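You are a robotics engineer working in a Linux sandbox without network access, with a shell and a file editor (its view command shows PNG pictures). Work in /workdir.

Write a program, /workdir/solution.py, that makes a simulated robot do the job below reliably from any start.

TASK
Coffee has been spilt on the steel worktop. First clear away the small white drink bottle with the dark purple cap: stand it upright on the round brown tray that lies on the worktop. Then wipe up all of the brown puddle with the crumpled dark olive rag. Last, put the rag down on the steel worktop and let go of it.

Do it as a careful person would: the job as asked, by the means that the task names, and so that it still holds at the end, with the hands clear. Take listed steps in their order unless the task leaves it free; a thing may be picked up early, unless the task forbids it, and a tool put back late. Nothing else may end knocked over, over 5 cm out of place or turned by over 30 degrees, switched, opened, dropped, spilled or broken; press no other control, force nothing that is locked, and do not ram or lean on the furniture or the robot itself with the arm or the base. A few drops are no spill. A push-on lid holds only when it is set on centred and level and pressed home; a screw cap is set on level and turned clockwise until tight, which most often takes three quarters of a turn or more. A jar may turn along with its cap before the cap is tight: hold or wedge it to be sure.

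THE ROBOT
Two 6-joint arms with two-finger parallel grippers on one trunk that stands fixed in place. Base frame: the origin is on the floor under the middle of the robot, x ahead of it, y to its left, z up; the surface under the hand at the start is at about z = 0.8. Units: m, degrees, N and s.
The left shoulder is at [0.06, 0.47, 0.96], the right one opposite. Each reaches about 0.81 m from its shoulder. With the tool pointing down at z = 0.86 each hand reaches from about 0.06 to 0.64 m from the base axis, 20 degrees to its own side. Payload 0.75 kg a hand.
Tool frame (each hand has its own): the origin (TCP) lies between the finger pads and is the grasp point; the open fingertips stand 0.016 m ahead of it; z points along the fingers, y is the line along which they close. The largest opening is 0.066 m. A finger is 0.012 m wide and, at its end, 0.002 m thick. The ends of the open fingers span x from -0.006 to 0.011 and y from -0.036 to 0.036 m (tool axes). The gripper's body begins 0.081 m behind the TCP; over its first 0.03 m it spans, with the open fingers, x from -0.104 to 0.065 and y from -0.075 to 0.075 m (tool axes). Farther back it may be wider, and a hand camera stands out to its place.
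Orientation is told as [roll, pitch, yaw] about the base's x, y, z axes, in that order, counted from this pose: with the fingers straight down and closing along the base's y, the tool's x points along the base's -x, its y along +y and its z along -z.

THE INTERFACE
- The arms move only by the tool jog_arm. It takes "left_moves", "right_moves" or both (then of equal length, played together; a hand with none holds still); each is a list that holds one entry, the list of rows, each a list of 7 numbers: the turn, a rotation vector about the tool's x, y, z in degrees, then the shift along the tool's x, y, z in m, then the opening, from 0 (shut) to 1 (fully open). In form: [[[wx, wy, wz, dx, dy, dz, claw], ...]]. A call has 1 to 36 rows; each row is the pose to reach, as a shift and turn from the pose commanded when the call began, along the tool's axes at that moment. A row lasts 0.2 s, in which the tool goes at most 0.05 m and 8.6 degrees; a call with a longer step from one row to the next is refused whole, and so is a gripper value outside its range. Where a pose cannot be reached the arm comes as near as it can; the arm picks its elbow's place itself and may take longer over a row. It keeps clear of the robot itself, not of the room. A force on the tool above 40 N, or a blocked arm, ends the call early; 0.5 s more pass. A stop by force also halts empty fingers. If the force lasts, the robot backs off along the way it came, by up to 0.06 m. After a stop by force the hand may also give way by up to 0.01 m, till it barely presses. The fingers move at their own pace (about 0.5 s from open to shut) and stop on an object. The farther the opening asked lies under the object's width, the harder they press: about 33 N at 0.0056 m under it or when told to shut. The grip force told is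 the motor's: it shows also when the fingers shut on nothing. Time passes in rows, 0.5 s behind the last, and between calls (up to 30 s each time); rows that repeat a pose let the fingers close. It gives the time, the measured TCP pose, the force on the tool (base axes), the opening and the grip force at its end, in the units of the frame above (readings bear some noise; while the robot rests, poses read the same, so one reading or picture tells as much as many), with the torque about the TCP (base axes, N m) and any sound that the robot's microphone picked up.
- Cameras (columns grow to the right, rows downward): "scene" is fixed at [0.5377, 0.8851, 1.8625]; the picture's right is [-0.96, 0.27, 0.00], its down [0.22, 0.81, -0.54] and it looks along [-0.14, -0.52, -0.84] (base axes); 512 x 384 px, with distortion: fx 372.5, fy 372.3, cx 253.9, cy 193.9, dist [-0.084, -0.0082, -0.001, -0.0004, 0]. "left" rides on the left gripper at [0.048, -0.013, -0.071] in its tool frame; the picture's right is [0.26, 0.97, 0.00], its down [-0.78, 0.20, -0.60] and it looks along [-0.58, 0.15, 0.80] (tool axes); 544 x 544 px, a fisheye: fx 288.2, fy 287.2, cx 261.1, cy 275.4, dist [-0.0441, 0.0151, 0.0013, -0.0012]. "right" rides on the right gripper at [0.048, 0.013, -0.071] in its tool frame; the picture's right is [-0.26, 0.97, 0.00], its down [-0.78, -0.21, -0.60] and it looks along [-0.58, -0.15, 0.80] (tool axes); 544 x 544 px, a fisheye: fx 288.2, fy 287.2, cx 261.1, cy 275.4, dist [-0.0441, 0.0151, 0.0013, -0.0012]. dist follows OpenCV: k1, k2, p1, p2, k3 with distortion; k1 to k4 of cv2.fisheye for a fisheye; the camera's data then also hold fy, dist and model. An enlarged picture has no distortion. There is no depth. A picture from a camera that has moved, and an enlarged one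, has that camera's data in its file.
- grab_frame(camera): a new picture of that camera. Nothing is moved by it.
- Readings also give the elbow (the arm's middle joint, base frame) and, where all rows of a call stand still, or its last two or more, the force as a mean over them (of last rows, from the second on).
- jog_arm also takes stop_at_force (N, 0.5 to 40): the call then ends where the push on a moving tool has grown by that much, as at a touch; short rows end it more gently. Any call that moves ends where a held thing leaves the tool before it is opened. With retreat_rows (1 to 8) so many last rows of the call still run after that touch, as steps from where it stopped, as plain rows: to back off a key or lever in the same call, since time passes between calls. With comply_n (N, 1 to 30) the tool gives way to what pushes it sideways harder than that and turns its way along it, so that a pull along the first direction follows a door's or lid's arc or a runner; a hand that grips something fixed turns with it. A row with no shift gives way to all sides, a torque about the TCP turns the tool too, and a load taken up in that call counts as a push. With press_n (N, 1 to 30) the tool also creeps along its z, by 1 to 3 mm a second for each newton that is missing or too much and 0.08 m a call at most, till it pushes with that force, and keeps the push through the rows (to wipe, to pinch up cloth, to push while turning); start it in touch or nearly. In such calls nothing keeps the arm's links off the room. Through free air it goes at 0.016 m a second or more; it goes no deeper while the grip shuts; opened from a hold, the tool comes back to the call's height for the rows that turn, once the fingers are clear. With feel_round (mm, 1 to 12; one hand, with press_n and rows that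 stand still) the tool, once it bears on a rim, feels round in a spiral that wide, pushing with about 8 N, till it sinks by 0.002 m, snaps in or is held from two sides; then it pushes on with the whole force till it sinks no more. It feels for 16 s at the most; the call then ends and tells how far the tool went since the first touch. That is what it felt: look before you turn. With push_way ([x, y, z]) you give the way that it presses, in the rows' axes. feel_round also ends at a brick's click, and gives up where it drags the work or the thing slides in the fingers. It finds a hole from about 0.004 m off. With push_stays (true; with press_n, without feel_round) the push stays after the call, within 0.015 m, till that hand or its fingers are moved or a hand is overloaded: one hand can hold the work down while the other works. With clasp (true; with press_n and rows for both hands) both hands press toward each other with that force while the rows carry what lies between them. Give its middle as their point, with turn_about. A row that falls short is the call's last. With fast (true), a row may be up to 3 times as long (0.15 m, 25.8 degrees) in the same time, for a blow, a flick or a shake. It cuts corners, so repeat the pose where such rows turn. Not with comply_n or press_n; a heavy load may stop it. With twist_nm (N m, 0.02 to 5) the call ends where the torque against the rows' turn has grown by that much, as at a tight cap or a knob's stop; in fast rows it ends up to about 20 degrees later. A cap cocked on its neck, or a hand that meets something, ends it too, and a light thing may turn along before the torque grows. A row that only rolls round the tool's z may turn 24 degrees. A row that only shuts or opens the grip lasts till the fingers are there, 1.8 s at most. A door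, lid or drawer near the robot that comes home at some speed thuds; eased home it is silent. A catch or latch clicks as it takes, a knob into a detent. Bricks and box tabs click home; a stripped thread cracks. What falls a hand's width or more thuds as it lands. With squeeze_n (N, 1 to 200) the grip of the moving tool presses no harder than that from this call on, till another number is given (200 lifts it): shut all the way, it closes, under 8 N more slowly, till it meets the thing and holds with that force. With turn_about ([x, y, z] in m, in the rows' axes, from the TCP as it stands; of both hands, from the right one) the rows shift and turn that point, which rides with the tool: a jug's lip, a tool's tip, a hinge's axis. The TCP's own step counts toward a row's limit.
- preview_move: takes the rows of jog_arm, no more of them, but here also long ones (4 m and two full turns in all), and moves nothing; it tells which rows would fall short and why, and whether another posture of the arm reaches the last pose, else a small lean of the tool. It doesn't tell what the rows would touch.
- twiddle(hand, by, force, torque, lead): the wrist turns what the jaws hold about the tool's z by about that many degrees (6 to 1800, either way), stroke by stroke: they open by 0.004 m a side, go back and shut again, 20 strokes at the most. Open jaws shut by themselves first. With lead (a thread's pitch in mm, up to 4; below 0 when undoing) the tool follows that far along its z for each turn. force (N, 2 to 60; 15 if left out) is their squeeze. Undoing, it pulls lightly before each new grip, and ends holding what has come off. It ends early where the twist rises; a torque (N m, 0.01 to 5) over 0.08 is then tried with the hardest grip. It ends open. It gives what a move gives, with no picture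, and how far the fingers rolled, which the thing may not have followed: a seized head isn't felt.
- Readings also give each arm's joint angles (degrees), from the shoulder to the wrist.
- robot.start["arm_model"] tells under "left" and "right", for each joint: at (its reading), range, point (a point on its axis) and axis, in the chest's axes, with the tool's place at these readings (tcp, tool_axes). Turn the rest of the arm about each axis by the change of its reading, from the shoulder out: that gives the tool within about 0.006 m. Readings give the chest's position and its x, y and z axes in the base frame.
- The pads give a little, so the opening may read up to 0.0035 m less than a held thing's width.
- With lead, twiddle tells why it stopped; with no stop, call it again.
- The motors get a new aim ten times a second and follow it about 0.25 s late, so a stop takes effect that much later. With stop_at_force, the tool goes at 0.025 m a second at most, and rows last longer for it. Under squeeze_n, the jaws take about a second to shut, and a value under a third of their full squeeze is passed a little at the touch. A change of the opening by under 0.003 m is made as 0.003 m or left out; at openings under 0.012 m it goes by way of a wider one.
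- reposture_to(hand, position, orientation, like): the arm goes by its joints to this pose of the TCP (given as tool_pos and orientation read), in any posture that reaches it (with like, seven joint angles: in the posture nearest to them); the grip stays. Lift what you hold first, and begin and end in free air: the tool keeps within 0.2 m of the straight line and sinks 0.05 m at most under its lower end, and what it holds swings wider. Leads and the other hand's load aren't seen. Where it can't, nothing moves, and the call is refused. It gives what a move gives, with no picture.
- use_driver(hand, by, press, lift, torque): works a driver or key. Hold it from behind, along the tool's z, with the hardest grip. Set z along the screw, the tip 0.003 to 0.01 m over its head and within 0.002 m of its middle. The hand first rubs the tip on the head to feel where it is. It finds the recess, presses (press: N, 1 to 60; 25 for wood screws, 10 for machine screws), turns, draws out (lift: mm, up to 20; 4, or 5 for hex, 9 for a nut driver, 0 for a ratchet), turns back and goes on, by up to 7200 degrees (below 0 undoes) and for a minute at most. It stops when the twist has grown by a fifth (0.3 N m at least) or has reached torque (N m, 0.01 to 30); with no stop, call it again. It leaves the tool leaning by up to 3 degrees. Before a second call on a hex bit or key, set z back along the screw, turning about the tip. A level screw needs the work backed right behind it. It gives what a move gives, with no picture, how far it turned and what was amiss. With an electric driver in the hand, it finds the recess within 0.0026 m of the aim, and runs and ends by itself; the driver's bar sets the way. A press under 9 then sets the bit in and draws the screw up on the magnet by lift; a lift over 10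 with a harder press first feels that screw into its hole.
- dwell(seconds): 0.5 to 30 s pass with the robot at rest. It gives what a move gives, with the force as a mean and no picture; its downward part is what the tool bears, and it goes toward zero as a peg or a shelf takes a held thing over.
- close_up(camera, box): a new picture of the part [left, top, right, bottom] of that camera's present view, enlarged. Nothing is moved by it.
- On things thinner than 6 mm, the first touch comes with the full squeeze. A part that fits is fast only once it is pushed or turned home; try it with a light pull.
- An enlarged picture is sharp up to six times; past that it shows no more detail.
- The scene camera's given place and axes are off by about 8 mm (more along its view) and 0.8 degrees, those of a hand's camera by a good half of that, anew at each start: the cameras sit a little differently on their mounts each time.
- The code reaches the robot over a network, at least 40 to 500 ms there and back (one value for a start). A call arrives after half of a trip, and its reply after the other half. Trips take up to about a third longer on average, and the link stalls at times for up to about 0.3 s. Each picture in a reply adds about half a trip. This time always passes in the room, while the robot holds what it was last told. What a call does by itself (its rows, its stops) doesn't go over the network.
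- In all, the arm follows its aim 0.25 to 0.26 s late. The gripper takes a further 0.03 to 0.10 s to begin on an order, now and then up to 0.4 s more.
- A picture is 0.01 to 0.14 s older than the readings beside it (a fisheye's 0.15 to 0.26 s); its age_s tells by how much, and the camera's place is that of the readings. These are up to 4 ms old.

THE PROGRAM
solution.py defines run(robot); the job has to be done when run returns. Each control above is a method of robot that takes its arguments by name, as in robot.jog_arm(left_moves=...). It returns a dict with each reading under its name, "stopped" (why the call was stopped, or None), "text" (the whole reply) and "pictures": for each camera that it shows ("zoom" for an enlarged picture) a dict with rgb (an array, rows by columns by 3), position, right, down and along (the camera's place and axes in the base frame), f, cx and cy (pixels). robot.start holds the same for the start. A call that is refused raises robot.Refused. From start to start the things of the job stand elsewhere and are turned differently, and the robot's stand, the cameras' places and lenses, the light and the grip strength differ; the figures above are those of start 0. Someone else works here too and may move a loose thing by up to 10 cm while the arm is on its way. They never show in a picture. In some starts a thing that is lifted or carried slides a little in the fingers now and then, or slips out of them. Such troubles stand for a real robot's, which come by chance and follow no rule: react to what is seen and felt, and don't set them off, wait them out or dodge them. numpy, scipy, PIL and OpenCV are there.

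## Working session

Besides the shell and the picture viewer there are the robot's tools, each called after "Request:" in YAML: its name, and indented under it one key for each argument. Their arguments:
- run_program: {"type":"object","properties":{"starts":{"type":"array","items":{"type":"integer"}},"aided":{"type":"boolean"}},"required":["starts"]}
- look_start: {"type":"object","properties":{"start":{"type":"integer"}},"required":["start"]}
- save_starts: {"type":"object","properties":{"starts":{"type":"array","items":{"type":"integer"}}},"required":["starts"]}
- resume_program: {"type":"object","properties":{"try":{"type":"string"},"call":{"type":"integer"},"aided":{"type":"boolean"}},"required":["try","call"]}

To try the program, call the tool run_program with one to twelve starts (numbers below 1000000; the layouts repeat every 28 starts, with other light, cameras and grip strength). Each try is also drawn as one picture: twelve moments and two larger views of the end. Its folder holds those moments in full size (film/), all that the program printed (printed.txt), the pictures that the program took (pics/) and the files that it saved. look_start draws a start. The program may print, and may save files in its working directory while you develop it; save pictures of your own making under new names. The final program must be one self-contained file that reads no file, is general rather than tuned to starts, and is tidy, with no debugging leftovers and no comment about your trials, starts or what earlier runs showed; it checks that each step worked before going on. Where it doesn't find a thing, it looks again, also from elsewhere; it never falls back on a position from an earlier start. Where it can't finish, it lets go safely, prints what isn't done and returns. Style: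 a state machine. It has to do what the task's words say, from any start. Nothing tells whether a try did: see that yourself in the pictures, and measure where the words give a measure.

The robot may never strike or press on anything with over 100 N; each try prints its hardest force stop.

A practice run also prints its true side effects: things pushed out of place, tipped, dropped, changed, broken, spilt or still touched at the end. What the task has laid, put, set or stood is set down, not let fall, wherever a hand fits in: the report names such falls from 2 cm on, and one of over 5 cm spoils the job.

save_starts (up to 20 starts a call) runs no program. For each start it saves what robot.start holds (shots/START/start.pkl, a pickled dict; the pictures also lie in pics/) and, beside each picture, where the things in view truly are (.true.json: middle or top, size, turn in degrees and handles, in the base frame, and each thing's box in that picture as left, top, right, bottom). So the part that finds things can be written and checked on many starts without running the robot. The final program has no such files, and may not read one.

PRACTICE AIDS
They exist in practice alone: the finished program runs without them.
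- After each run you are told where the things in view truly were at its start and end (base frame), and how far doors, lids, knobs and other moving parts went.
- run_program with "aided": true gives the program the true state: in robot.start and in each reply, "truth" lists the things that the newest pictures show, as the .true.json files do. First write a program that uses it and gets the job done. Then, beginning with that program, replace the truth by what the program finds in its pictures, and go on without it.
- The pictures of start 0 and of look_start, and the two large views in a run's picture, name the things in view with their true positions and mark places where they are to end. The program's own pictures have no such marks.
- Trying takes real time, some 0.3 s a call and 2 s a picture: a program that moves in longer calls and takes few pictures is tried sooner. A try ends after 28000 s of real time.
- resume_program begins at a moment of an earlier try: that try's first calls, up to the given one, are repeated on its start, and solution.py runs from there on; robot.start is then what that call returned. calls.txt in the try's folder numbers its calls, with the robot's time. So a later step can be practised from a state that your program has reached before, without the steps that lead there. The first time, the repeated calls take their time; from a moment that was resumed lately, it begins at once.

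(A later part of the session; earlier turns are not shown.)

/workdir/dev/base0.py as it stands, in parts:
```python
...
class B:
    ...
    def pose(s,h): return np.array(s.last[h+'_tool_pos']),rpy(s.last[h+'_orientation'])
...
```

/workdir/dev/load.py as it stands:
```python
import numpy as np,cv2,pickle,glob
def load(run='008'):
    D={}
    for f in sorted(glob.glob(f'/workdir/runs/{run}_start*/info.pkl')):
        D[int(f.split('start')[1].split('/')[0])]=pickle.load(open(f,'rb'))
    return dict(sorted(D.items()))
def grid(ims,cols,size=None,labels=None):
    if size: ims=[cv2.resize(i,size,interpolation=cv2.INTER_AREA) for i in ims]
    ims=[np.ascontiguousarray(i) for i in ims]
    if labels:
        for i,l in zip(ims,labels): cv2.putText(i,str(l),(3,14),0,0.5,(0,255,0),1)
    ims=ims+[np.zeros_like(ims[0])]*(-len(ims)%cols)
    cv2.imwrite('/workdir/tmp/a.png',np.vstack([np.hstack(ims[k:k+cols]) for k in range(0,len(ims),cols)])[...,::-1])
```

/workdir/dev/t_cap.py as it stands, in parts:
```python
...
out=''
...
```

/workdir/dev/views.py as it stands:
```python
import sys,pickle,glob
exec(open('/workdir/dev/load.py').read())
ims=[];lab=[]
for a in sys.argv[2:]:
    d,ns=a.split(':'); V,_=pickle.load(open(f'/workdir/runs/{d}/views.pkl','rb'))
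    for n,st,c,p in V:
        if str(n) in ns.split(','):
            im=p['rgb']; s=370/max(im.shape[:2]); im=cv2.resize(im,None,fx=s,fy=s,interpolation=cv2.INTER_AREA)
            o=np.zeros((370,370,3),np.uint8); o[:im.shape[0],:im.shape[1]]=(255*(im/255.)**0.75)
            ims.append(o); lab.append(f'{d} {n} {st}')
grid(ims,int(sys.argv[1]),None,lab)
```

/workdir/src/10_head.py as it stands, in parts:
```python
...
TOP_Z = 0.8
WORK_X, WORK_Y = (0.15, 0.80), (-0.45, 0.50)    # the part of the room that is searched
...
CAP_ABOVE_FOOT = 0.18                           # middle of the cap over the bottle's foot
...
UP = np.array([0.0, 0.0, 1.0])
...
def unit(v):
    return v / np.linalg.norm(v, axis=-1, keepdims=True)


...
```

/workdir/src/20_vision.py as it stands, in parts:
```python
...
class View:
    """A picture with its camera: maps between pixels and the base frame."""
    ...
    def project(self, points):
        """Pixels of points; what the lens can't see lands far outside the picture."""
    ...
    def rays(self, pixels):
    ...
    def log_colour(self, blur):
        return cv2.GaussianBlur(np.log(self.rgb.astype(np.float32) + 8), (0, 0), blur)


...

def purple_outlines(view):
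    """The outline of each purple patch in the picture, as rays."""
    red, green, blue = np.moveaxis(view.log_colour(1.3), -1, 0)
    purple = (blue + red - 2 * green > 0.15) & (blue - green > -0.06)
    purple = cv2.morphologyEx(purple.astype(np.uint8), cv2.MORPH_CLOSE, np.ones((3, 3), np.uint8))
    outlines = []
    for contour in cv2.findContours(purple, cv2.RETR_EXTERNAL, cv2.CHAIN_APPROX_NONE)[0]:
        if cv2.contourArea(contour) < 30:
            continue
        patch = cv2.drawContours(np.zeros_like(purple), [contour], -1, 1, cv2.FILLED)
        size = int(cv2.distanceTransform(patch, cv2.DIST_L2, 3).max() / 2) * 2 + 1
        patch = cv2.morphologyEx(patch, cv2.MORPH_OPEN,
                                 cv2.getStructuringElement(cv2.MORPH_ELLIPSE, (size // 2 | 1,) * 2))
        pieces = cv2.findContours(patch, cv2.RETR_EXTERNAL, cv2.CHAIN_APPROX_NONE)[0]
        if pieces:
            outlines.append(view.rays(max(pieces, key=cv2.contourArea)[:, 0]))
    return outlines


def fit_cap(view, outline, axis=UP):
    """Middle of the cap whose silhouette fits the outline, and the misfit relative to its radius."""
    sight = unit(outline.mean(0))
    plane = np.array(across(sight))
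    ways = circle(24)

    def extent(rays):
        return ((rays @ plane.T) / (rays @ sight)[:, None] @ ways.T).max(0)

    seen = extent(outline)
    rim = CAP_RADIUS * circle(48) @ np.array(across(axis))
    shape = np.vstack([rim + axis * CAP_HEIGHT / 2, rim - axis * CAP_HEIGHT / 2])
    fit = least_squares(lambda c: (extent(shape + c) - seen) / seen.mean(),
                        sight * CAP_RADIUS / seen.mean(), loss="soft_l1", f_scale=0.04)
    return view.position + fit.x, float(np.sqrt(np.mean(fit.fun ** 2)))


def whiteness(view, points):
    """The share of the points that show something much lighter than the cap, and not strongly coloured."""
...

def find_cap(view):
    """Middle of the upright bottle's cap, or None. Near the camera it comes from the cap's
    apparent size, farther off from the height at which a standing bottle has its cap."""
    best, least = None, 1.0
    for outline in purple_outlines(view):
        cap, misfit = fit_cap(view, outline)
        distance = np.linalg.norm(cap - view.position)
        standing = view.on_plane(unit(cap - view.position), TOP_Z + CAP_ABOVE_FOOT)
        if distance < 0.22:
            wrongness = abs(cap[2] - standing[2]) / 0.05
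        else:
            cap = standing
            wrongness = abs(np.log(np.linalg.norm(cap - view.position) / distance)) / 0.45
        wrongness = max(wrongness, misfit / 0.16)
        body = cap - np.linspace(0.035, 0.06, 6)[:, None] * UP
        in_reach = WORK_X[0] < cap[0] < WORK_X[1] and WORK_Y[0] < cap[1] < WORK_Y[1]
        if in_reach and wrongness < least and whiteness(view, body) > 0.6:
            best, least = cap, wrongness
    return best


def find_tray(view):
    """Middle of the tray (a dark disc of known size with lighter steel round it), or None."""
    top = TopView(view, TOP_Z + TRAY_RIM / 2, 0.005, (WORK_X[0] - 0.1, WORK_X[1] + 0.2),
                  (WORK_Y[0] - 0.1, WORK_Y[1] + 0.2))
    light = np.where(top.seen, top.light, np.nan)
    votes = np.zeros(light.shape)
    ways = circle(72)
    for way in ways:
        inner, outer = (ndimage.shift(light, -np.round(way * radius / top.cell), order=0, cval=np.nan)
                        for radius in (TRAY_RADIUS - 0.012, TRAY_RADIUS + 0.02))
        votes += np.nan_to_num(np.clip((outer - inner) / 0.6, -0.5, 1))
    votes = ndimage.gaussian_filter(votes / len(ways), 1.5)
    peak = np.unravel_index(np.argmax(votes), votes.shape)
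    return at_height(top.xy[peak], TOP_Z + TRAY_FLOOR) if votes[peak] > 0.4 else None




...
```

```bash
cd /workdir && sed -n 8,32p runs/013_start23/trace.txt | cut -c1-170; echo; sed -n 8,42p runs/013_start16/trace.txt | cut -c1-170; python3 dev/views.py 4 013_start23:7,11 013_start16:13,17 013_start43:7,11,14 013_start18:11
```

```text
  5 grab_frame {'camera': 'scene'} [('yogh', [0.395, -0.094, 0.893], 0), ('serv', [0.48, 0.13, 0.812], 0), ('wipi', [0.528, -0.175, 0.814], None)]
     find_tray [0.485 0.14  0.805]
== choose_carrier
  6 t10.8 l n14 d[ 0.256  0.175 -0.119] [0.267, 0.4729, 1.098] [-1.9, -0.5, -0.1] F [-8.2, -2.1, -9.5] op 0.066  
== hover_by_cap
  7 t14.6 r n16 d[-0.052  0.28   0.049] [0.3239, -0.1893, 1.0553] [-0.8, -62.5, 47.0] F [0.0, 1.1, 8.1] op 0.066  
  8 grab_frame {'camera': 'right'} [('yogh', [0.395, -0.094, 0.893], 0), ('serv', [0.48, 0.13, 0.812], 0), ('wipi', [0.528, -0.175, 0.814], None)]
     find_cap [ 0.3837 -0.121   0.98  ]
== grasp_cap
  9 t16.7 r n7 d[0.024 0.004 0.065] [0.3507, -0.1556, 0.9971] [-0.2, -60.7, 47.4] F [-7.7, -10.8, 0.2] op 0.066  
  10 t17.6 r n2 d[-0.007 -0.001  0.   ] [0.3529, -0.1528, 1.0025] [0.4, -62.1, 47.0] F [-7.6, -9.5, 0.5] op 0.066  
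  11 grab_frame {'camera': 'right'} [('yogh', [0.395, -0.094, 0.893], 0), ('serv', [0.48, 0.13, 0.812], 0), ('wipi', [0.528, -0.175, 0.814], None)]
     find_cap [ 0.4154 -0.0961  0.9687]
  12 t19.5 r n6 d[0. 0. 0.] [0.3532, -0.1525, 1.0031] [0.4, -62.2, 47.0] F [-6.9, -9.0, 0.9] op 0.066  
  13 t20.3 r n1 d[0. 0. 0.] [0.3535, -0.1524, 1.0033] [0.6, -62.2, 46.6] F [-5.7, -7.1, 1.6] op 0.066  
  14 t21.9 r n5 d[-0.003  0.    -0.102] [0.2977, -0.2138, 1.0523] [0.5, -62.4, 46.8] F [10.7, 10.1, 1.1] op 0.066  
== find_bottle
  15 t23.1 r n3 d[-0.042  0.    -0.022] [0.2946, -0.2169, 1.0913] [0.5, -61.4, 46.8] F [2.5, 0.8, -9.8] op 0.066  
  16 t26.8 r n16 d[ 0.089 -0.154 -0.182] [0.2688, -0.4691, 1.1044] [1.5, -1.2, 0.2] F [-6.7, 1.7, -7.8] op 0.066  
  17 t30.2 l n14 d[-0.014 -0.333  0.009] [0.2798, 0.1439, 1.0957] [0.4, -24.0, -55.9] F [-5.7, 11.5, -7.3] op 0.066  
  18 grab_frame {'camera': 'left'} [('yogh', [0.395, -0.094, 0.893], 0), ('serv', [0.48, 0.13, 0.812], 0), ('wipi', [0.528, -0.175, 0.814], None)]
     find_cap [ 0.4001 -0.1121  0.98  ]
     find_tray [0.475 0.115 0.805]
  19 grab_frame {'camera': 'scene'} [('yogh', [0.395, -0.094, 0.893], 0), ('serv', [0.48, 0.13, 0.812], 0), ('wipi', [0.528, -0.175, 0.814], None)]
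     find_tray [0.485 0.14  0.805]

     find_tray [0.58  0.155 0.805]
  6 grab_frame {'camera': 'scene'} [('yogh', [0.453, -0.073, 0.893], 0), ('serv', [0.565, 0.159, 0.812], 0), ('wipi', [0.578, -0.125, 0.814], None)]
     find_tray [0.555 0.16  0.805]
== choose_carrier
  7 t12.8 l n14 d[ 0.258  0.176 -0.121] [0.2671, 0.4731, 1.0985] [-1.7, -0.8, -0.1] F [-6.2, -1.3, -8.1] op 0.066  
== hover_by_cap
  8 t16.0 r n18 d[-0.106  0.3    0.05 ] [0.3591, -0.2289, 1.0654] [11.9, -64.9, 24.8] F [0.3, 2.1, 6.9] op 0.066  
  9 t16.9 r n5 d[-0.005  0.037  0.056] [0.3592, -0.2256, 1.0649] [11.6, -65.7, 25.7] F [-1.8, 2.1, 6.8] op 0.066  
  10 t17.8 r n5 d[-0.005  0.033  0.054] [0.3596, -0.2258, 1.0639] [11.5, -65.6, 25.8] F [-3.4, 0.5, 2.4] op 0.066  
  11 t18.6 r n5 d[-0.006  0.034  0.054] [0.3598, -0.2244, 1.062] [10.5, -65.5, 26.9] F [-4.6, -1.0, 2.3] op 0.066  
  12 t19.4 r n5 d[-0.007  0.033  0.052] [0.3596, -0.223, 1.0622] [10.4, -65.8, 27.5] F [-4.9, -0.5, 3.4] op 0.066  
  13 t20.2 r n4 d[-0.007  0.031  0.052] [0.3598, -0.2231, 1.0618] [10.4, -65.8, 27.3] F [-5.1, -2.9, 1.0] op 0.066  
  14 grab_frame {'camera': 'right'} [('yogh', [0.453, -0.073, 0.893], 0), ('serv', [0.565, 0.159, 0.812], 0), ('wipi', [0.578, -0.125, 0.814], None)]
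     find_cap [ 0.4748 -0.0602  0.98  ]
== grasp_cap
  15 t21.3 r n14 d[0.013 0.049 0.16 ] [0.3611, -0.2196, 1.0576] [10.6, -65.6, 27.8] F [-7.2, -4.9, -0.3] op 0.066  
  16 t23.2 r n14 d[0.01  0.046 0.156] [0.4019, -0.1523, 1.019] [6.4, -73.3, 34.4] F [-9.0, -8.6, 0.7] op 0.066  
  17 t25.2 r n7 d[0.011 0.018 0.072] [0.4407, -0.0942, 0.989] [-2.2, -79.9, 46.7] F [-9.9, -9.9, 3.5] op 0.066  
  18 grab_frame {'camera': 'right'} [('yogh', [0.453, -0.073, 0.893], 0), ('serv', [0.565, 0.159, 0.812], 0), ('wipi', [0.578, -0.125, 0.814], None)]
     find_cap None
  19 t27.1 r n6 d[0. 0. 0.] [0.441, -0.0935, 0.9895] [-2.3, -80.1, 46.9] F [-7.1, -6.3, 4.0] op 0.066  
  20 t27.9 r n1 d[0. 0. 0.] [0.4411, -0.0934, 0.9896] [-2.3, -80.1, 46.9] F [-6.5, -7.1, 3.3] op 0.066  
  21 t29.7 r n6 d[-0.032 -0.    -0.106] [0.3743, -0.16, 1.033] [-2.0, -79.7, 46.8] F [11.3, 10.5, -5.4] op 0.066  
== find_bottle
  22 t31.1 r n4 d[-0.066 -0.    -0.012] [0.3715, -0.1634, 1.0947] [-1.6, -78.8, 46.2] F [1.9, 0.7, -11.9] op 0.066  
  23 t32.4 r n18 d[ 0.051 -0.147 -0.283] [0.362, -0.19, 1.0981] [8.5, -72.1, 33.6] F [4.6, 5.8, -5.7] op 0.066  
  24 t33.4 r n17 d[ 0.069 -0.148 -0.245] [0.3623, -0.1926, 1.1006] [9.7, -72.2, 32.1] F [9.0, 9.2, -0.8] op 0.066  
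  25 t34.4 r n17 d[ 0.07  -0.147 -0.243] [0.3619, -0.1939, 1.0996] [9.3, -71.7, 32.5] F [6.6, 9.2, -1.7] op 0.066  
  26 t35.4 r n17 d[ 0.071 -0.146 -0.241] [0.3619, -0.1946, 1.0996] [10.1, -71.6, 31.6] F [8.1, 9.4, 0.1] op 0.066  
  27 t36.3 r n17 d[ 0.07  -0.146 -0.241] [0.3619, -0.195, 1.0996] [10.0, -71.6, 31.7] F [8.9, 8.9, -1.0] op 0.066  
  28 t37.3 r n17 d[ 0.07  -0.146 -0.24 ] [0.3619, -0.1953, 1.0997] [10.0, -71.6, 31.7] F [8.6, 9.0, -0.9] op 0.066  
  29 t40.7 l n14 d[-0.014 -0.333  0.009] [0.2825, 0.1442, 1.0984] [0.4, -24.0, -56.0] F [-7.5, 11.9, -7.6] op 0.066  
  30 grab_frame {'camera': 'left'} [('yogh', [0.453, -0.073, 0.893], 0), ('serv', [0.565, 0.159, 0.812], 0), ('wipi', [0.578, -0.125, 0.814], None)]
     find_cap [ 0.4657 -0.085   0.98  ]
     find_tray [0.58  0.155 0.805]
```

View /workdir/tmp/a.png

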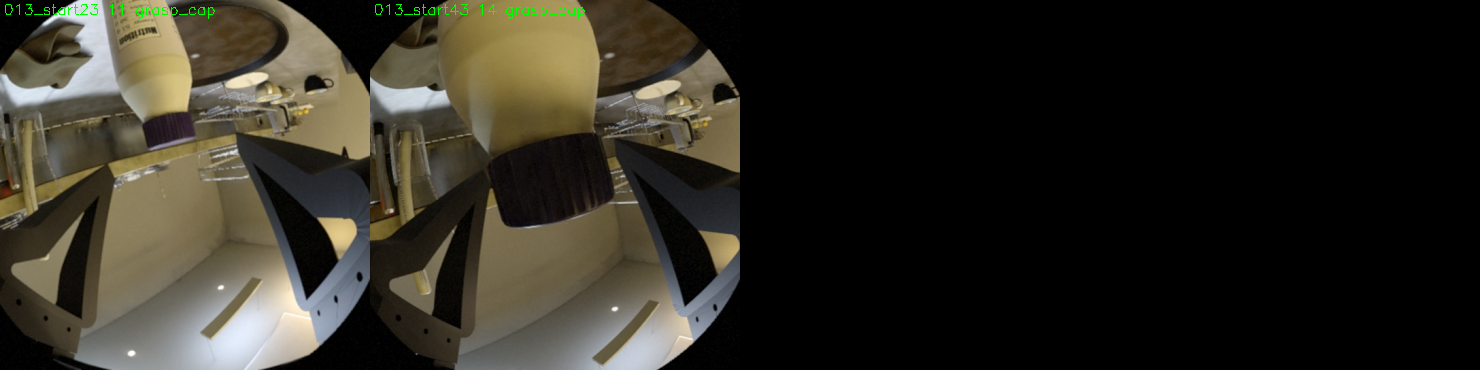

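```bash
cd /workdir && cat dev/load.py; cat dev/t_cap.py; cat > dev/t_cap2.py <<'EOF'
import re,glob,sys,numpy as np
for f in sum([sorted(glob.glob(f"runs/{r}_start*/trace.txt")) for r in sys.argv[1:]],[]):
    L=open(f).read().splitlines(); st=""; pose=None; out=[]
    for i,l in enumerate(L):
        if l.startswith("=="): st=l[3:].strip()
        m=re.match(r"\s+(\d+) t\S+ (.) n\d+ d\[.*?\] (\[.*?\]) (\[.*?\])",l)
        if m: pose=(eval(m.group(3)),eval(m.group(4)))
        if "find_cap" in l and st in("grasp_cap","hover_by_cap"):
            n=L[i-1].split()[0]
            v=l.split("find_cap")[1].strip()
            if v=="None": out.append(f"{n}:{st[0]} t{-pose[1][1]:.0f} None")
            else:
                c=np.array(v.strip("[]").split(),float); out.append(f"{n}:{st[0]} t{-pose[1][1]:.0f} d{np.linalg.norm(c-pose[0]):.3f}")
    print(f.split('/')[1]," | ".join(out[:12]))
EOF
python3 dev/t_cap2.py 013 011
```

```text
import numpy as np,cv2,pickle,glob
def load(run='008'):
    D={}
    for f in sorted(glob.glob(f'/workdir/runs/{run}_start*/info.pkl')):
        D[int(f.split('start')[1].split('/')[0])]=pickle.load(open(f,'rb'))
    return dict(sorted(D.items()))
def grid(ims,cols,size=None,labels=None):
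    if size: ims=[cv2.resize(i,size,interpolation=cv2.INTER_AREA) for i in ims]
    ims=[np.ascontiguousarray(i) for i in ims]
    if labels:
        for i,l in zip(ims,labels): cv2.putText(i,str(l),(3,14),0,0.5,(0,255,0),1)
    ims=ims+[np.zeros_like(ims[0])]*(-len(ims)%cols)
    cv2.imwrite('/workdir/tmp/a.png',np.vstack([np.hstack(ims[k:k+cols]) for k in range(0,len(ims),cols)])[...,::-1])
exec(open('/workdir/dev/load.py').read())
exec(open('/workdir/src/10_head.py').read()); exec(open('/workdir/src/20_vision.py').read())
import time
np.set_printoptions(precision=1,suppress=True,linewidth=200)
D=load()
for s in D:
    out=f'{s:3d}'
    for tag,c,p,t,r in D[s]:
        if tag.startswith('rag') or (tag=='area' and c!='scene'): continue
        b=[x for x in t if 'yog' in x['name']][0]; tc=np.array(b['centre'])+[0,0,0.087]
        v=View(p,c); cap=find_cap(v)
        out+=f' {tag[:6]}{c[0]}:'+('None' if cap is None else ','.join('%d'%round(x) for x in (cap-tc)*1000))
    print(out)
for s in D:
    out=f'{s:3d}'
    for tag,c,p,t,r in D[s]:
        if tag in('lifted','carried') and c=='left':
            v=View(p,c); o=max(purple_outlines(v),key=len); cap,mis=fit_cap(v,o)
            R=Rotation.from_euler('xyz',r['left_orientation'],degrees=True).as_matrix()@TOOL_DOWN
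            out+=f' {tag} {R.T@(cap-r["left_tool_pos"])*1000} {mis:.3f}'
    for tag,c,p,t,r in D[s]:
        if tag in('survey','carried','area','placed'):
            tt=np.array([x for x in t if 'tray' in x['name']][0]['centre']); tr=find_tray(View(p,c))
            out+=f' {tag[:3]}{c[0]}:'+('None' if tr is None else ','.join('%d'%round(x) for x in (tr-tt)[:2]*1000))
    print(out)
import json
out=''
for i in range(40):
    s=pickle.load(open(f'/workdir/shots/{i}/start.pkl','rb')); t=json.load(open(f'/workdir/shots/{i}/pics/000_scene.true.json'))['things']
    tc=np.array([x for x in t if 'yog' in x['name']][0]['centre'])+[0,0,0.087]; tt=np.array([x for x in t if 'tray' in x['name']][0]['centre'])
    out+=f'{i}:'
    for c in ('scene','left','right'):
        v=View(s['pictures'][c],c); cap=find_cap(v); tr=find_tray(v)
        out+=' '+('-' if cap is None else '%d'%(1000*flat_distance(cap,tc)))+'/'+('-' if tr is None else '%d'%(1000*flat_distance(tr,tt)))
    out+=' | '
print(out)
013_start16 14:h t66 d0.216 | 18:g t80 None | 34:h t81 d0.156 | 37:g t80 None | 53:h t81 d0.165 | 59:g t80 None | 80:h t69 d0.212 | 87:g t79 None | 104:h t79 d0.166 | 107:g t80 None | 127:h t66 d0.214 | 132:g t80 None
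013_start18 12:h t77 d0.159 | 19:g t80 None | 36:h t65 d0.200 | 43:g t80 None | 60:h t65 d0.198 | 67:g t80 None | 84:h t65 d0.199 | 91:g t80 None | 108:h t65 d0.201 | 115:g t80 None | 131:h t65 d0.197 | 135:g t80 None
013_start23 8:h t62 d0.118 | 11:g t62 d0.091 | 22:h t62 d0.152 | 25:g t62 d0.051 | 27:g t62 None | 38:h t62 d0.114 | 41:g t62 d0.092 | 52:h t62 d0.115 | 55:g t62 d0.092 | 66:h t62 d0.150 | 69:g t62 d0.053 | 71:g t62 None
013_start43 8:h t59 d0.123 | 10:g t59 d0.049 | 12:g t59 d0.010 | 14:g t59 None | 25:h t58 d0.117 | 28:g t59 d0.050 | 30:g t59 d0.005 | 32:g t59 None | 43:h t58 d0.116 | 46:g t59 d0.050 | 48:g t59 d0.005 | 50:g t59 None
013_start44 14:h t66 d0.194 | 21:g t77 None | 38:h t66 d0.194 | 41:g t77 None | 58:h t66 d0.191 | 65:g t76 None | 82:h t77 d0.145 | 87:g t77 None | 104:h t77 d0.146 | 107:g t77 None | 124:h t76 d0.146 | 127:g t77 None
013_start9 12:h t64 d0.154 | 16:g t69 d0.048 | 18:g t70 None | 32:h t68 d0.137 | 34:h t69 d0.126 | 36:g t69 d0.049 | 38:g t69 None | 49:h t68 d0.136 | 51:g t69 d0.044 | 53:g t69 None | 66:h t68 d0.136 | 68:h t69 d0.126
011_start25 8:h t41 d0.128 | 10:g t40 d0.045 | 12:g t40 d0.004
011_start26 8:h t41 d0.129 | 10:g t40 d0.057 | 13:g t40 d0.003
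011_start28 7:h t41 d0.138 | 9:g t40 d0.069 | 11:g t40 d0.002
011_start29 8:h t41 d0.143 | 10:g t40 d0.052 | 12:g t40 d0.002
011_start30 8:h t40 d0.131 | 12:g t40 d0.045 | 15:g t40 d0.001
011_start31 8:h t41 d0.125 | 10:g t40 d0.047 | 12:g t40 d0.002
011_start32 7:h t41 d0.133 | 9:g t40 d0.065 | 11:g t40 d0.003
011_start33 8:h t41 d0.130 | 11:g t40 d0.056 | 13:g t40 d0.003
011_start34 7:h t41 d0.137 | 10:g t40 d0.054 | 12:g t40 d0.005 | 14:g t40 d0.002
011_start35 8:h t41 d0.126 | 10:g t40 d0.049 | 12:g t40 d0.003
011_start36 8:h t40 d0.135 | 15:g t40 d0.047 | 18:g t40 d0.002
011_start37 8:h t40 d0.138 | 12:g t40 d0.075 | 15:g t40 d0.004
```

```bash
cd /workdir && cat > dev/t_cap3.py <<'EOF'
exec(open('/workdir/dev/load.py').read())
exec(open('/workdir/src/10_head.py').read()); exec(open('/workdir/src/20_vision.py').read())
import sys
ims=[];labs=[]
for a in sys.argv[1:]:
    r,ns=a.split(':'); V=pickle.load(open(f'/workdir/runs/{r}/views.pkl','rb'))[0]
    for n,st,c,p in V:
        if str(n) in ns.split(','):
            v=View(p,c); rgb=v.rgb[120:400,120:420]
            red,green,blue=np.moveaxis(v.log_colour(1.3),-1,0)
            m=np.clip((blue+red-2*green)*400+100,0,255).astype(np.uint8)[120:400,120:420]
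            b=np.clip((blue-green)*400+100,0,255).astype(np.uint8)[120:400,120:420]
            ims+= [np.uint8(255*(rgb/255.)**0.5),np.dstack([m]*3),np.dstack([b]*3)]; labs+=[f'{r} {n}','mag','b-g']
            print(r,n,np.median(v.rgb[250:280,250:290].reshape(-1,3),0),[ (fit_cap(v,o)[0].round(3),round(fit_cap(v,o)[1],2),len(o)) for o in purple_outlines(v) if len(o)>100])
grid(ims,6,(250,233),labs)
EOF
python3 dev/t_cap3.py 013_start23:27 013_start43:12,14 013_start9:18 013_start16:18 013_start18:19 013_start44:21 011_start25:12
```

```text
013_start23 27 [11.  7.  9.] [(array([ 0.436, -0.083,  0.983]), 0.17, 400)]
013_start43 12 [10.  6.  6.] [(array([ 0.418, -0.118,  0.989]), 0.09, 410)]
013_start43 14 [8. 5. 4.] [(array([ 0.481, -0.023,  1.005]), 0.2, 190), (array([ 0.442, -0.111,  0.993]), 0.24, 515), (array([0.607, 0.096, 0.955]), 0.35, 135)]
013_start9 18 [6. 5. 5.] [(array([ 0.471, -0.029,  0.999]), 0.27, 283)]
013_start16 18 [48. 36. 28.] [(array([ 0.567, -0.036,  1.029]), 0.17, 181)]
013_start18 19 [71. 59. 32.] [(array([0.486, 0.026, 0.997]), 0.13, 209), (array([0.587, 0.218, 1.035]), 0.44, 139)]
013_start44 21 [99. 86. 52.] [(array([ 0.474, -0.08 ,  0.983]), 0.05, 304)]
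011_start25 12 [45. 38. 68.] [(array([ 0.439, -0.045,  0.976]), 0.01, 420)]
```

View /workdir/tmp/a.png

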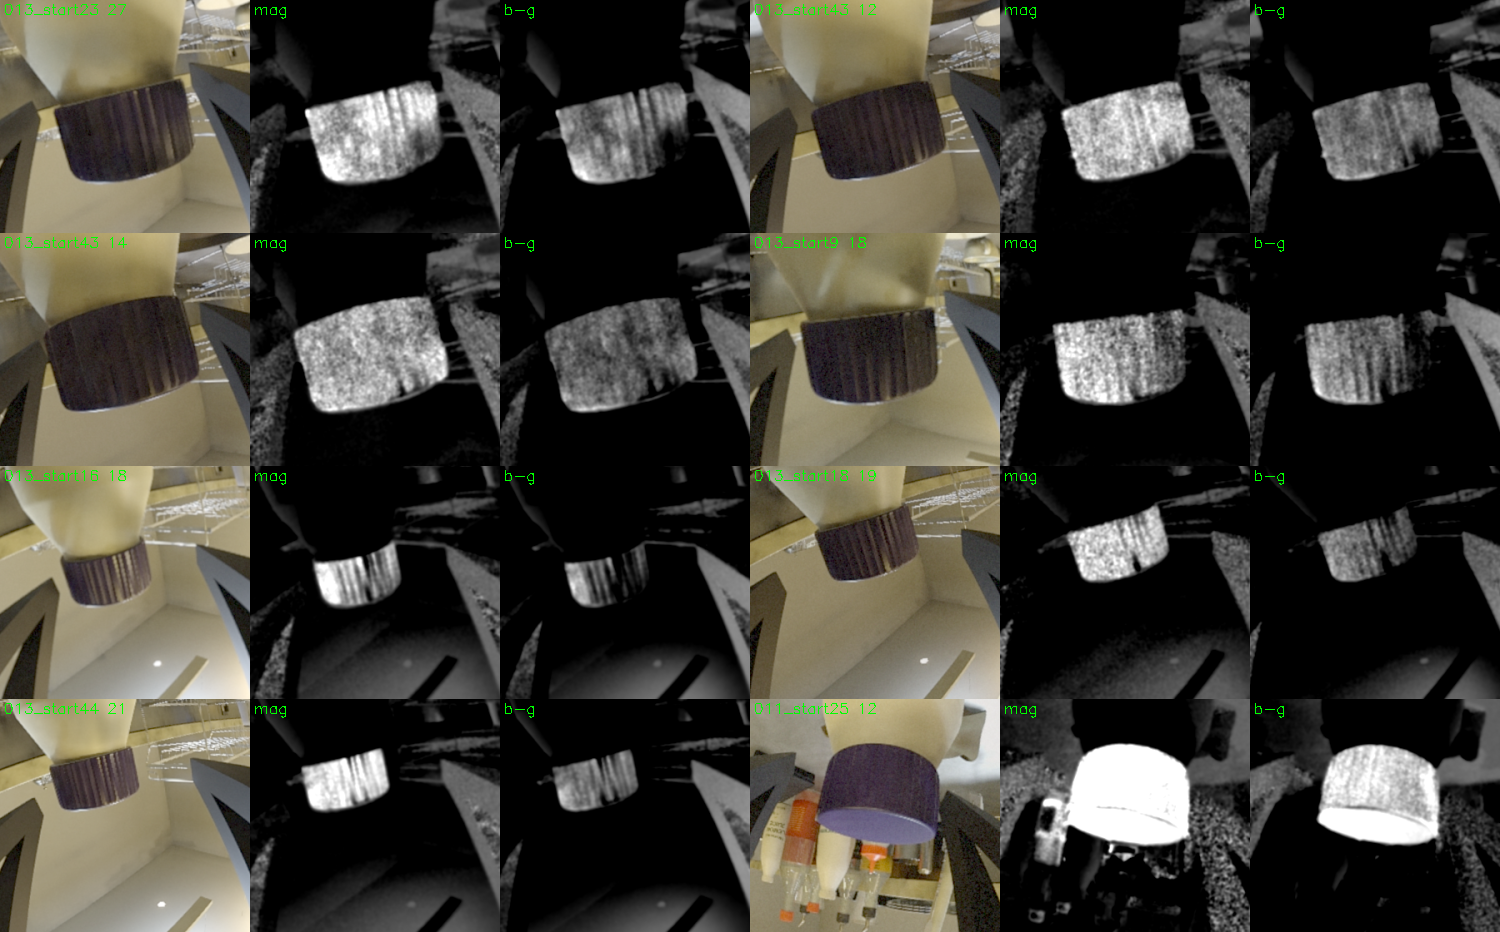

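```bash
cd /workdir && cp src/20_vision.py tmp/vision_old.py && python3 - <<'EOF'
s=open('src/20_vision.py').read()
a=s.index('def purple_outlines(view):'); b=s.index('def fit_cap(')
s=s[:a]+'''def purple_outlines(view):
    """Outlines of the purple patches in the picture, as rays. Shade and glints dull the colour,
    so each patch is outlined a few times, with more and more of the dull parts."""
    red, green, blue = np.moveaxis(view.log_colour(1.3), -1, 0)
    masks = [(blue + red - 2 * green > magenta) & (blue - green > blueness)
             for magenta, blueness in ((0.15, -0.06), (0.08, -0.14), (0.0, -0.25))]
    outlines = []
    for mask in masks:
        mask = cv2.morphologyEx(mask.astype(np.uint8), cv2.MORPH_CLOSE, np.ones((3, 3), np.uint8))
        for contour in cv2.findContours(mask, cv2.RETR_EXTERNAL, cv2.CHAIN_APPROX_NONE)[0]:
            if cv2.contourArea(contour) < 30:
                continue
            patch = cv2.drawContours(np.zeros_like(mask), [contour], -1, 1, cv2.FILLED)
            size = int(cv2.distanceTransform(patch, cv2.DIST_L2, 3).max() / 2) | 1
            patch = cv2.morphologyEx(patch, cv2.MORPH_OPEN, cv2.getStructuringElement(cv2.MORPH_ELLIPSE, (size, size)))
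            pieces = cv2.findContours(patch, cv2.RETR_EXTERNAL, cv2.CHAIN_APPROX_NONE)[0]
            if pieces and masks[0][patch > 0].mean() > 0.25:
                outlines.append(view.rays(max(pieces, key=cv2.contourArea)[:, 0]))
    return outlines


'''+s[b:]
a=s.index('def find_cap(view):'); b=s.index('def find_tray(')
s=s[:a]+'''def find_cap(view):
    """Middle of the upright bottle's cap, or None. Its distance is a weighted mean of what its
    apparent size tells and what the height of a standing bottle's cap tells."""
    best, least = None, 0.16
    for outline in purple_outlines(view):
        cap, misfit = fit_cap(view, outline)
        distance, sight = np.linalg.norm(cap - view.position), unit(cap - view.position)
        too_high = cap[2] - TOP_Z - CAP_ABOVE_FOOT
        size_error, height_error = distance * min(0.03 + distance ** 2, 0.25), 0.015 + 0.04 * distance
        error = np.hypot(size_error * sight[2], height_error)
        cap = cap - sight * too_high * sight[2] * (size_error / error) ** 2
        body = cap - np.linspace(0.035, 0.06, 6)[:, None] * UP
        in_reach = WORK_X[0] < cap[0] < WORK_X[1] and WORK_Y[0] < cap[1] < WORK_Y[1]
        if in_reach and misfit < least and abs(too_high) < 2.5 * error and whiteness(view, body) > 0.6:
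            best, least = cap, misfit
    return best


'''+s[b:]
open('src/20_vision.py','w').write(s)
EOF
cat > dev/t_cap4.py <<'EOF'
import glob,pickle,re,sys,time,json
from multiprocessing import Pool
def env(v):
    g={}; exec(open('/workdir/src/10_head.py').read()+open(v).read(),g); return g
O,N=env('/workdir/tmp/vision_old.py'),env('/workdir/src/20_vision.py')
import numpy as np
def work(d):
    out=[]
    if d.startswith('shots'):
        s=pickle.load(open(d+'/start.pkl','rb')); t=json.load(open(d+'/pics/000_scene.true.json'))['things']
        tc=np.array([x for x in t if 'yog' in x['name']][0]['centre'])+[0,0,0.087]
        items=[(0,'start',c,s['pictures'][c],tc) for c in('scene','left','right')]
    else:
        T={}
        for l in open(d+'/trace.txt'):
            m=re.match(r"\s+(\d+) grab_frame.*'yogh', (\[.*?\])",l)
            if m: T[int(m.group(1))]=np.array(eval(m.group(2)))+[0,0,0.087]
        items=[(n,st,c,p,T.get(n)) for n,st,c,p in pickle.load(open(d+'/views.pkl','rb'))[0] if st in('find_bottle','hover_by_cap','grasp_cap','check_bottle') and n in T][:12]
    for n,st,c,p,tc in items:
        t0=time.time(); b=N['find_cap'](N['View'](p,c)); dt=time.time()-t0
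        out.append((d,n,st,c,O['find_cap'](O['View'](p,c)),b,tc,dt))
    return out
ds=sorted(glob.glob('runs/01[0-3]_start*'))+sorted(glob.glob('shots/*'))
R=sum(Pool(8).map(work,ds),[])
print('time',np.max([r[-1] for r in R]),np.mean([r[-1] for r in R]))
for st in ('start','find_bottle','hover_by_cap','grasp_cap','check_bottle'):
    for c in ('scene','left','right'):
        S=[r for r in R if r[2]==st and r[3]==c]
        if not S: continue
        f=lambda k:np.array([np.linalg.norm(r[k]-r[6]) for r in S if r[k] is not None] or [0])*1000
        both=np.array([np.linalg.norm(r[4]-r[5]) for r in S if r[4] is not None and r[5] is not None] or [0])*1000
        print(st,c,len(S),'old n%d med %.0f max %.0f'%(len(f(4)),np.median(f(4)),f(4).max()),'| new n%d med %.0f max %.0f'%(len(f(5)),np.median(f(5)),f(5).max()),'| diff med %.1f max %.1f'%(np.median(both),both.max()))
for r in R:
    if (r[5] is None and (r[4] is not None or r[2]=='grasp_cap')) or (r[5] is not None and np.linalg.norm(r[5]-r[6])>0.05) or (r[2]=='grasp_cap' and r[4] is not None and np.linalg.norm(r[4]-r[5])>0.004): print(r[:4],*[None if x is None else x.round(3) for x in r[4:7]])
EOF
nproc; python3 dev/t_cap4.py
```

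```text
2
time 0.5800952911376953 0.19624998192397916
start scene 40 old n37 med 16 max 51 | new n38 med 16 max 40 | diff med 6.0 max 15.7
start left 40 old n2 med 16 max 26 | new n2 med 24 max 30 | diff med 23.6 max 24.2
start right 40 old n16 med 14 max 31 | new n17 med 13 max 33 | diff med 8.0 max 32.8
find_bottle scene 46 old n45 med 22 max 52 | new n46 med 25 max 310 | diff med 5.4 max 294.4
find_bottle left 47 old n47 med 13 max 48 | new n47 med 15 max 31 | diff med 8.8 max 27.7
hover_by_cap left 30 old n30 med 10 max 34 | new n30 med 10 max 21 | diff med 4.7 max 26.2
hover_by_cap right 17 old n17 med 20 max 66 | new n17 med 16 max 24 | diff med 6.2 max 50.3
grasp_cap left 63 old n63 med 10 max 23 | new n63 med 9 max 21 | diff med 0.8 max 3.5
grasp_cap right 22 old n8 med 12 max 24 | new n22 med 20 max 82 | diff med 2.5 max 7.7
check_bottle scene 20 old n19 med 23 max 54 | new n20 med 21 max 64 | diff med 5.2 max 19.2
check_bottle left 27 old n27 med 10 max 22 | new n27 med 9 max 19 | diff med 2.3 max 5.2
('runs/011_start32', 5, 'find_bottle', 'scene') [ 0.432 -0.026  0.98 ] [0.387 0.261 0.931] [ 0.391 -0.045  0.98 ]
('runs/011_start37', 35, 'check_bottle', 'scene') [0.464 0.081 0.98 ] [0.465 0.072 0.975] [0.469 0.135 0.985]
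('runs/013_start16', 18, 'grasp_cap', 'right') None [ 0.524 -0.054  1.016] [ 0.453 -0.073  0.98 ]
('runs/013_start16', 37, 'grasp_cap', 'right') None [ 0.523 -0.05   1.015] [ 0.453 -0.073  0.98 ]
('runs/013_start16', 59, 'grasp_cap', 'right') None [ 0.519 -0.052  1.015] [ 0.453 -0.073  0.98 ]
('runs/013_start43', 12, 'grasp_cap', 'right') [ 0.418 -0.118  0.989] [ 0.412 -0.122  0.987] [ 0.414 -0.124  0.98 ]
('runs/013_start43', 30, 'grasp_cap', 'right') [ 0.416 -0.119  0.988] [ 0.412 -0.122  0.987] [ 0.414 -0.124  0.98 ]<string>:267: RuntimeWarning: divide by zero encountered in log
```

```bash
cd /workdir && cat > dev/t_cap5.py <<'EOF'
exec(open('/workdir/dev/load.py').read())
exec(open('/workdir/src/10_head.py').read()); exec(open('/workdir/src/20_vision.py').read())
import sys
ims=[];labs=[]
for a in sys.argv[1:]:
    r,ns=a.split(':'); V=pickle.load(open(f'/workdir/runs/{r}/views.pkl','rb'))[0]
    for n,st,c,p in V:
        if str(n) in ns.split(','):
            v=View(p,c); im=np.uint8(255*(v.rgb/255.)**0.6).copy()
            for o in purple_outlines(v):
                cap,mis=fit_cap(v,o); px=v.project(v.position+o)
                cv2.polylines(im,[np.int32(px)],True,(0,255,0)); print(r,n,px.mean(0).round(),len(o),cap.round(3),round(mis,3),whiteness(v,cap-np.linspace(.035,.06,6)[:,None]*UP))
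            ims.append(im); labs.append(a)
grid(ims,2,(740,600),labs)
EOF
python3 dev/t_cap5.py 011_start32:5 013_start16:18
```

```text
011_start32 5 [ 20. 361.] 142 [ 1.097 -0.004  1.208] 0.168 0.0
011_start32 5 [206. 196.] 43 [ 0.283 -0.079  0.875] 0.139 1.0
011_start32 5 [ 20. 361.] 142 [ 1.099e+00 -1.000e-03  1.211e+00] 0.163 0.0
011_start32 5 [  4. 281.] 55 [ 0.67  -0.478  0.818] 0.233 0.3333333333333333
011_start32 5 [210. 251.] 38 [ 0.204 -0.106  0.61 ] 0.305 1.0
011_start32 5 [326. 218.] 28 [-0.259  0.234  0.465] 0.135 1.0
011_start32 5 [204. 196.] 55 [ 0.483 -0.011  1.014] 0.171 1.0
011_start32 5 [117. 138.] 27 [-0.439 -0.753  0.626] 0.192 0.0
011_start32 5 [ 20. 361.] 144 [1.102 0.003 1.216] 0.163 0.0
011_start32 5 [195. 198.] 93 [0.834 0.104 1.258] 0.286 1.0
013_start16 18 [221. 254.] 181 [ 0.567 -0.036  1.029] 0.17 1.0
013_start16 18 [252. 240.] 47 [0.946 0.264 1.183] 0.4 0.5
013_start16 18 [287. 232.] 61 [0.794 0.246 1.142] 0.462 0.6666666666666666
013_start16 18 [229. 257.] 194 [ 0.532 -0.05   1.019] 0.115 1.0
013_start16 18 [288. 232.] 89 [0.671 0.138 1.088] 0.387 1.0
013_start16 18 [231. 258.] 197 [ 0.527 -0.052  1.017] 0.108 1.0
```

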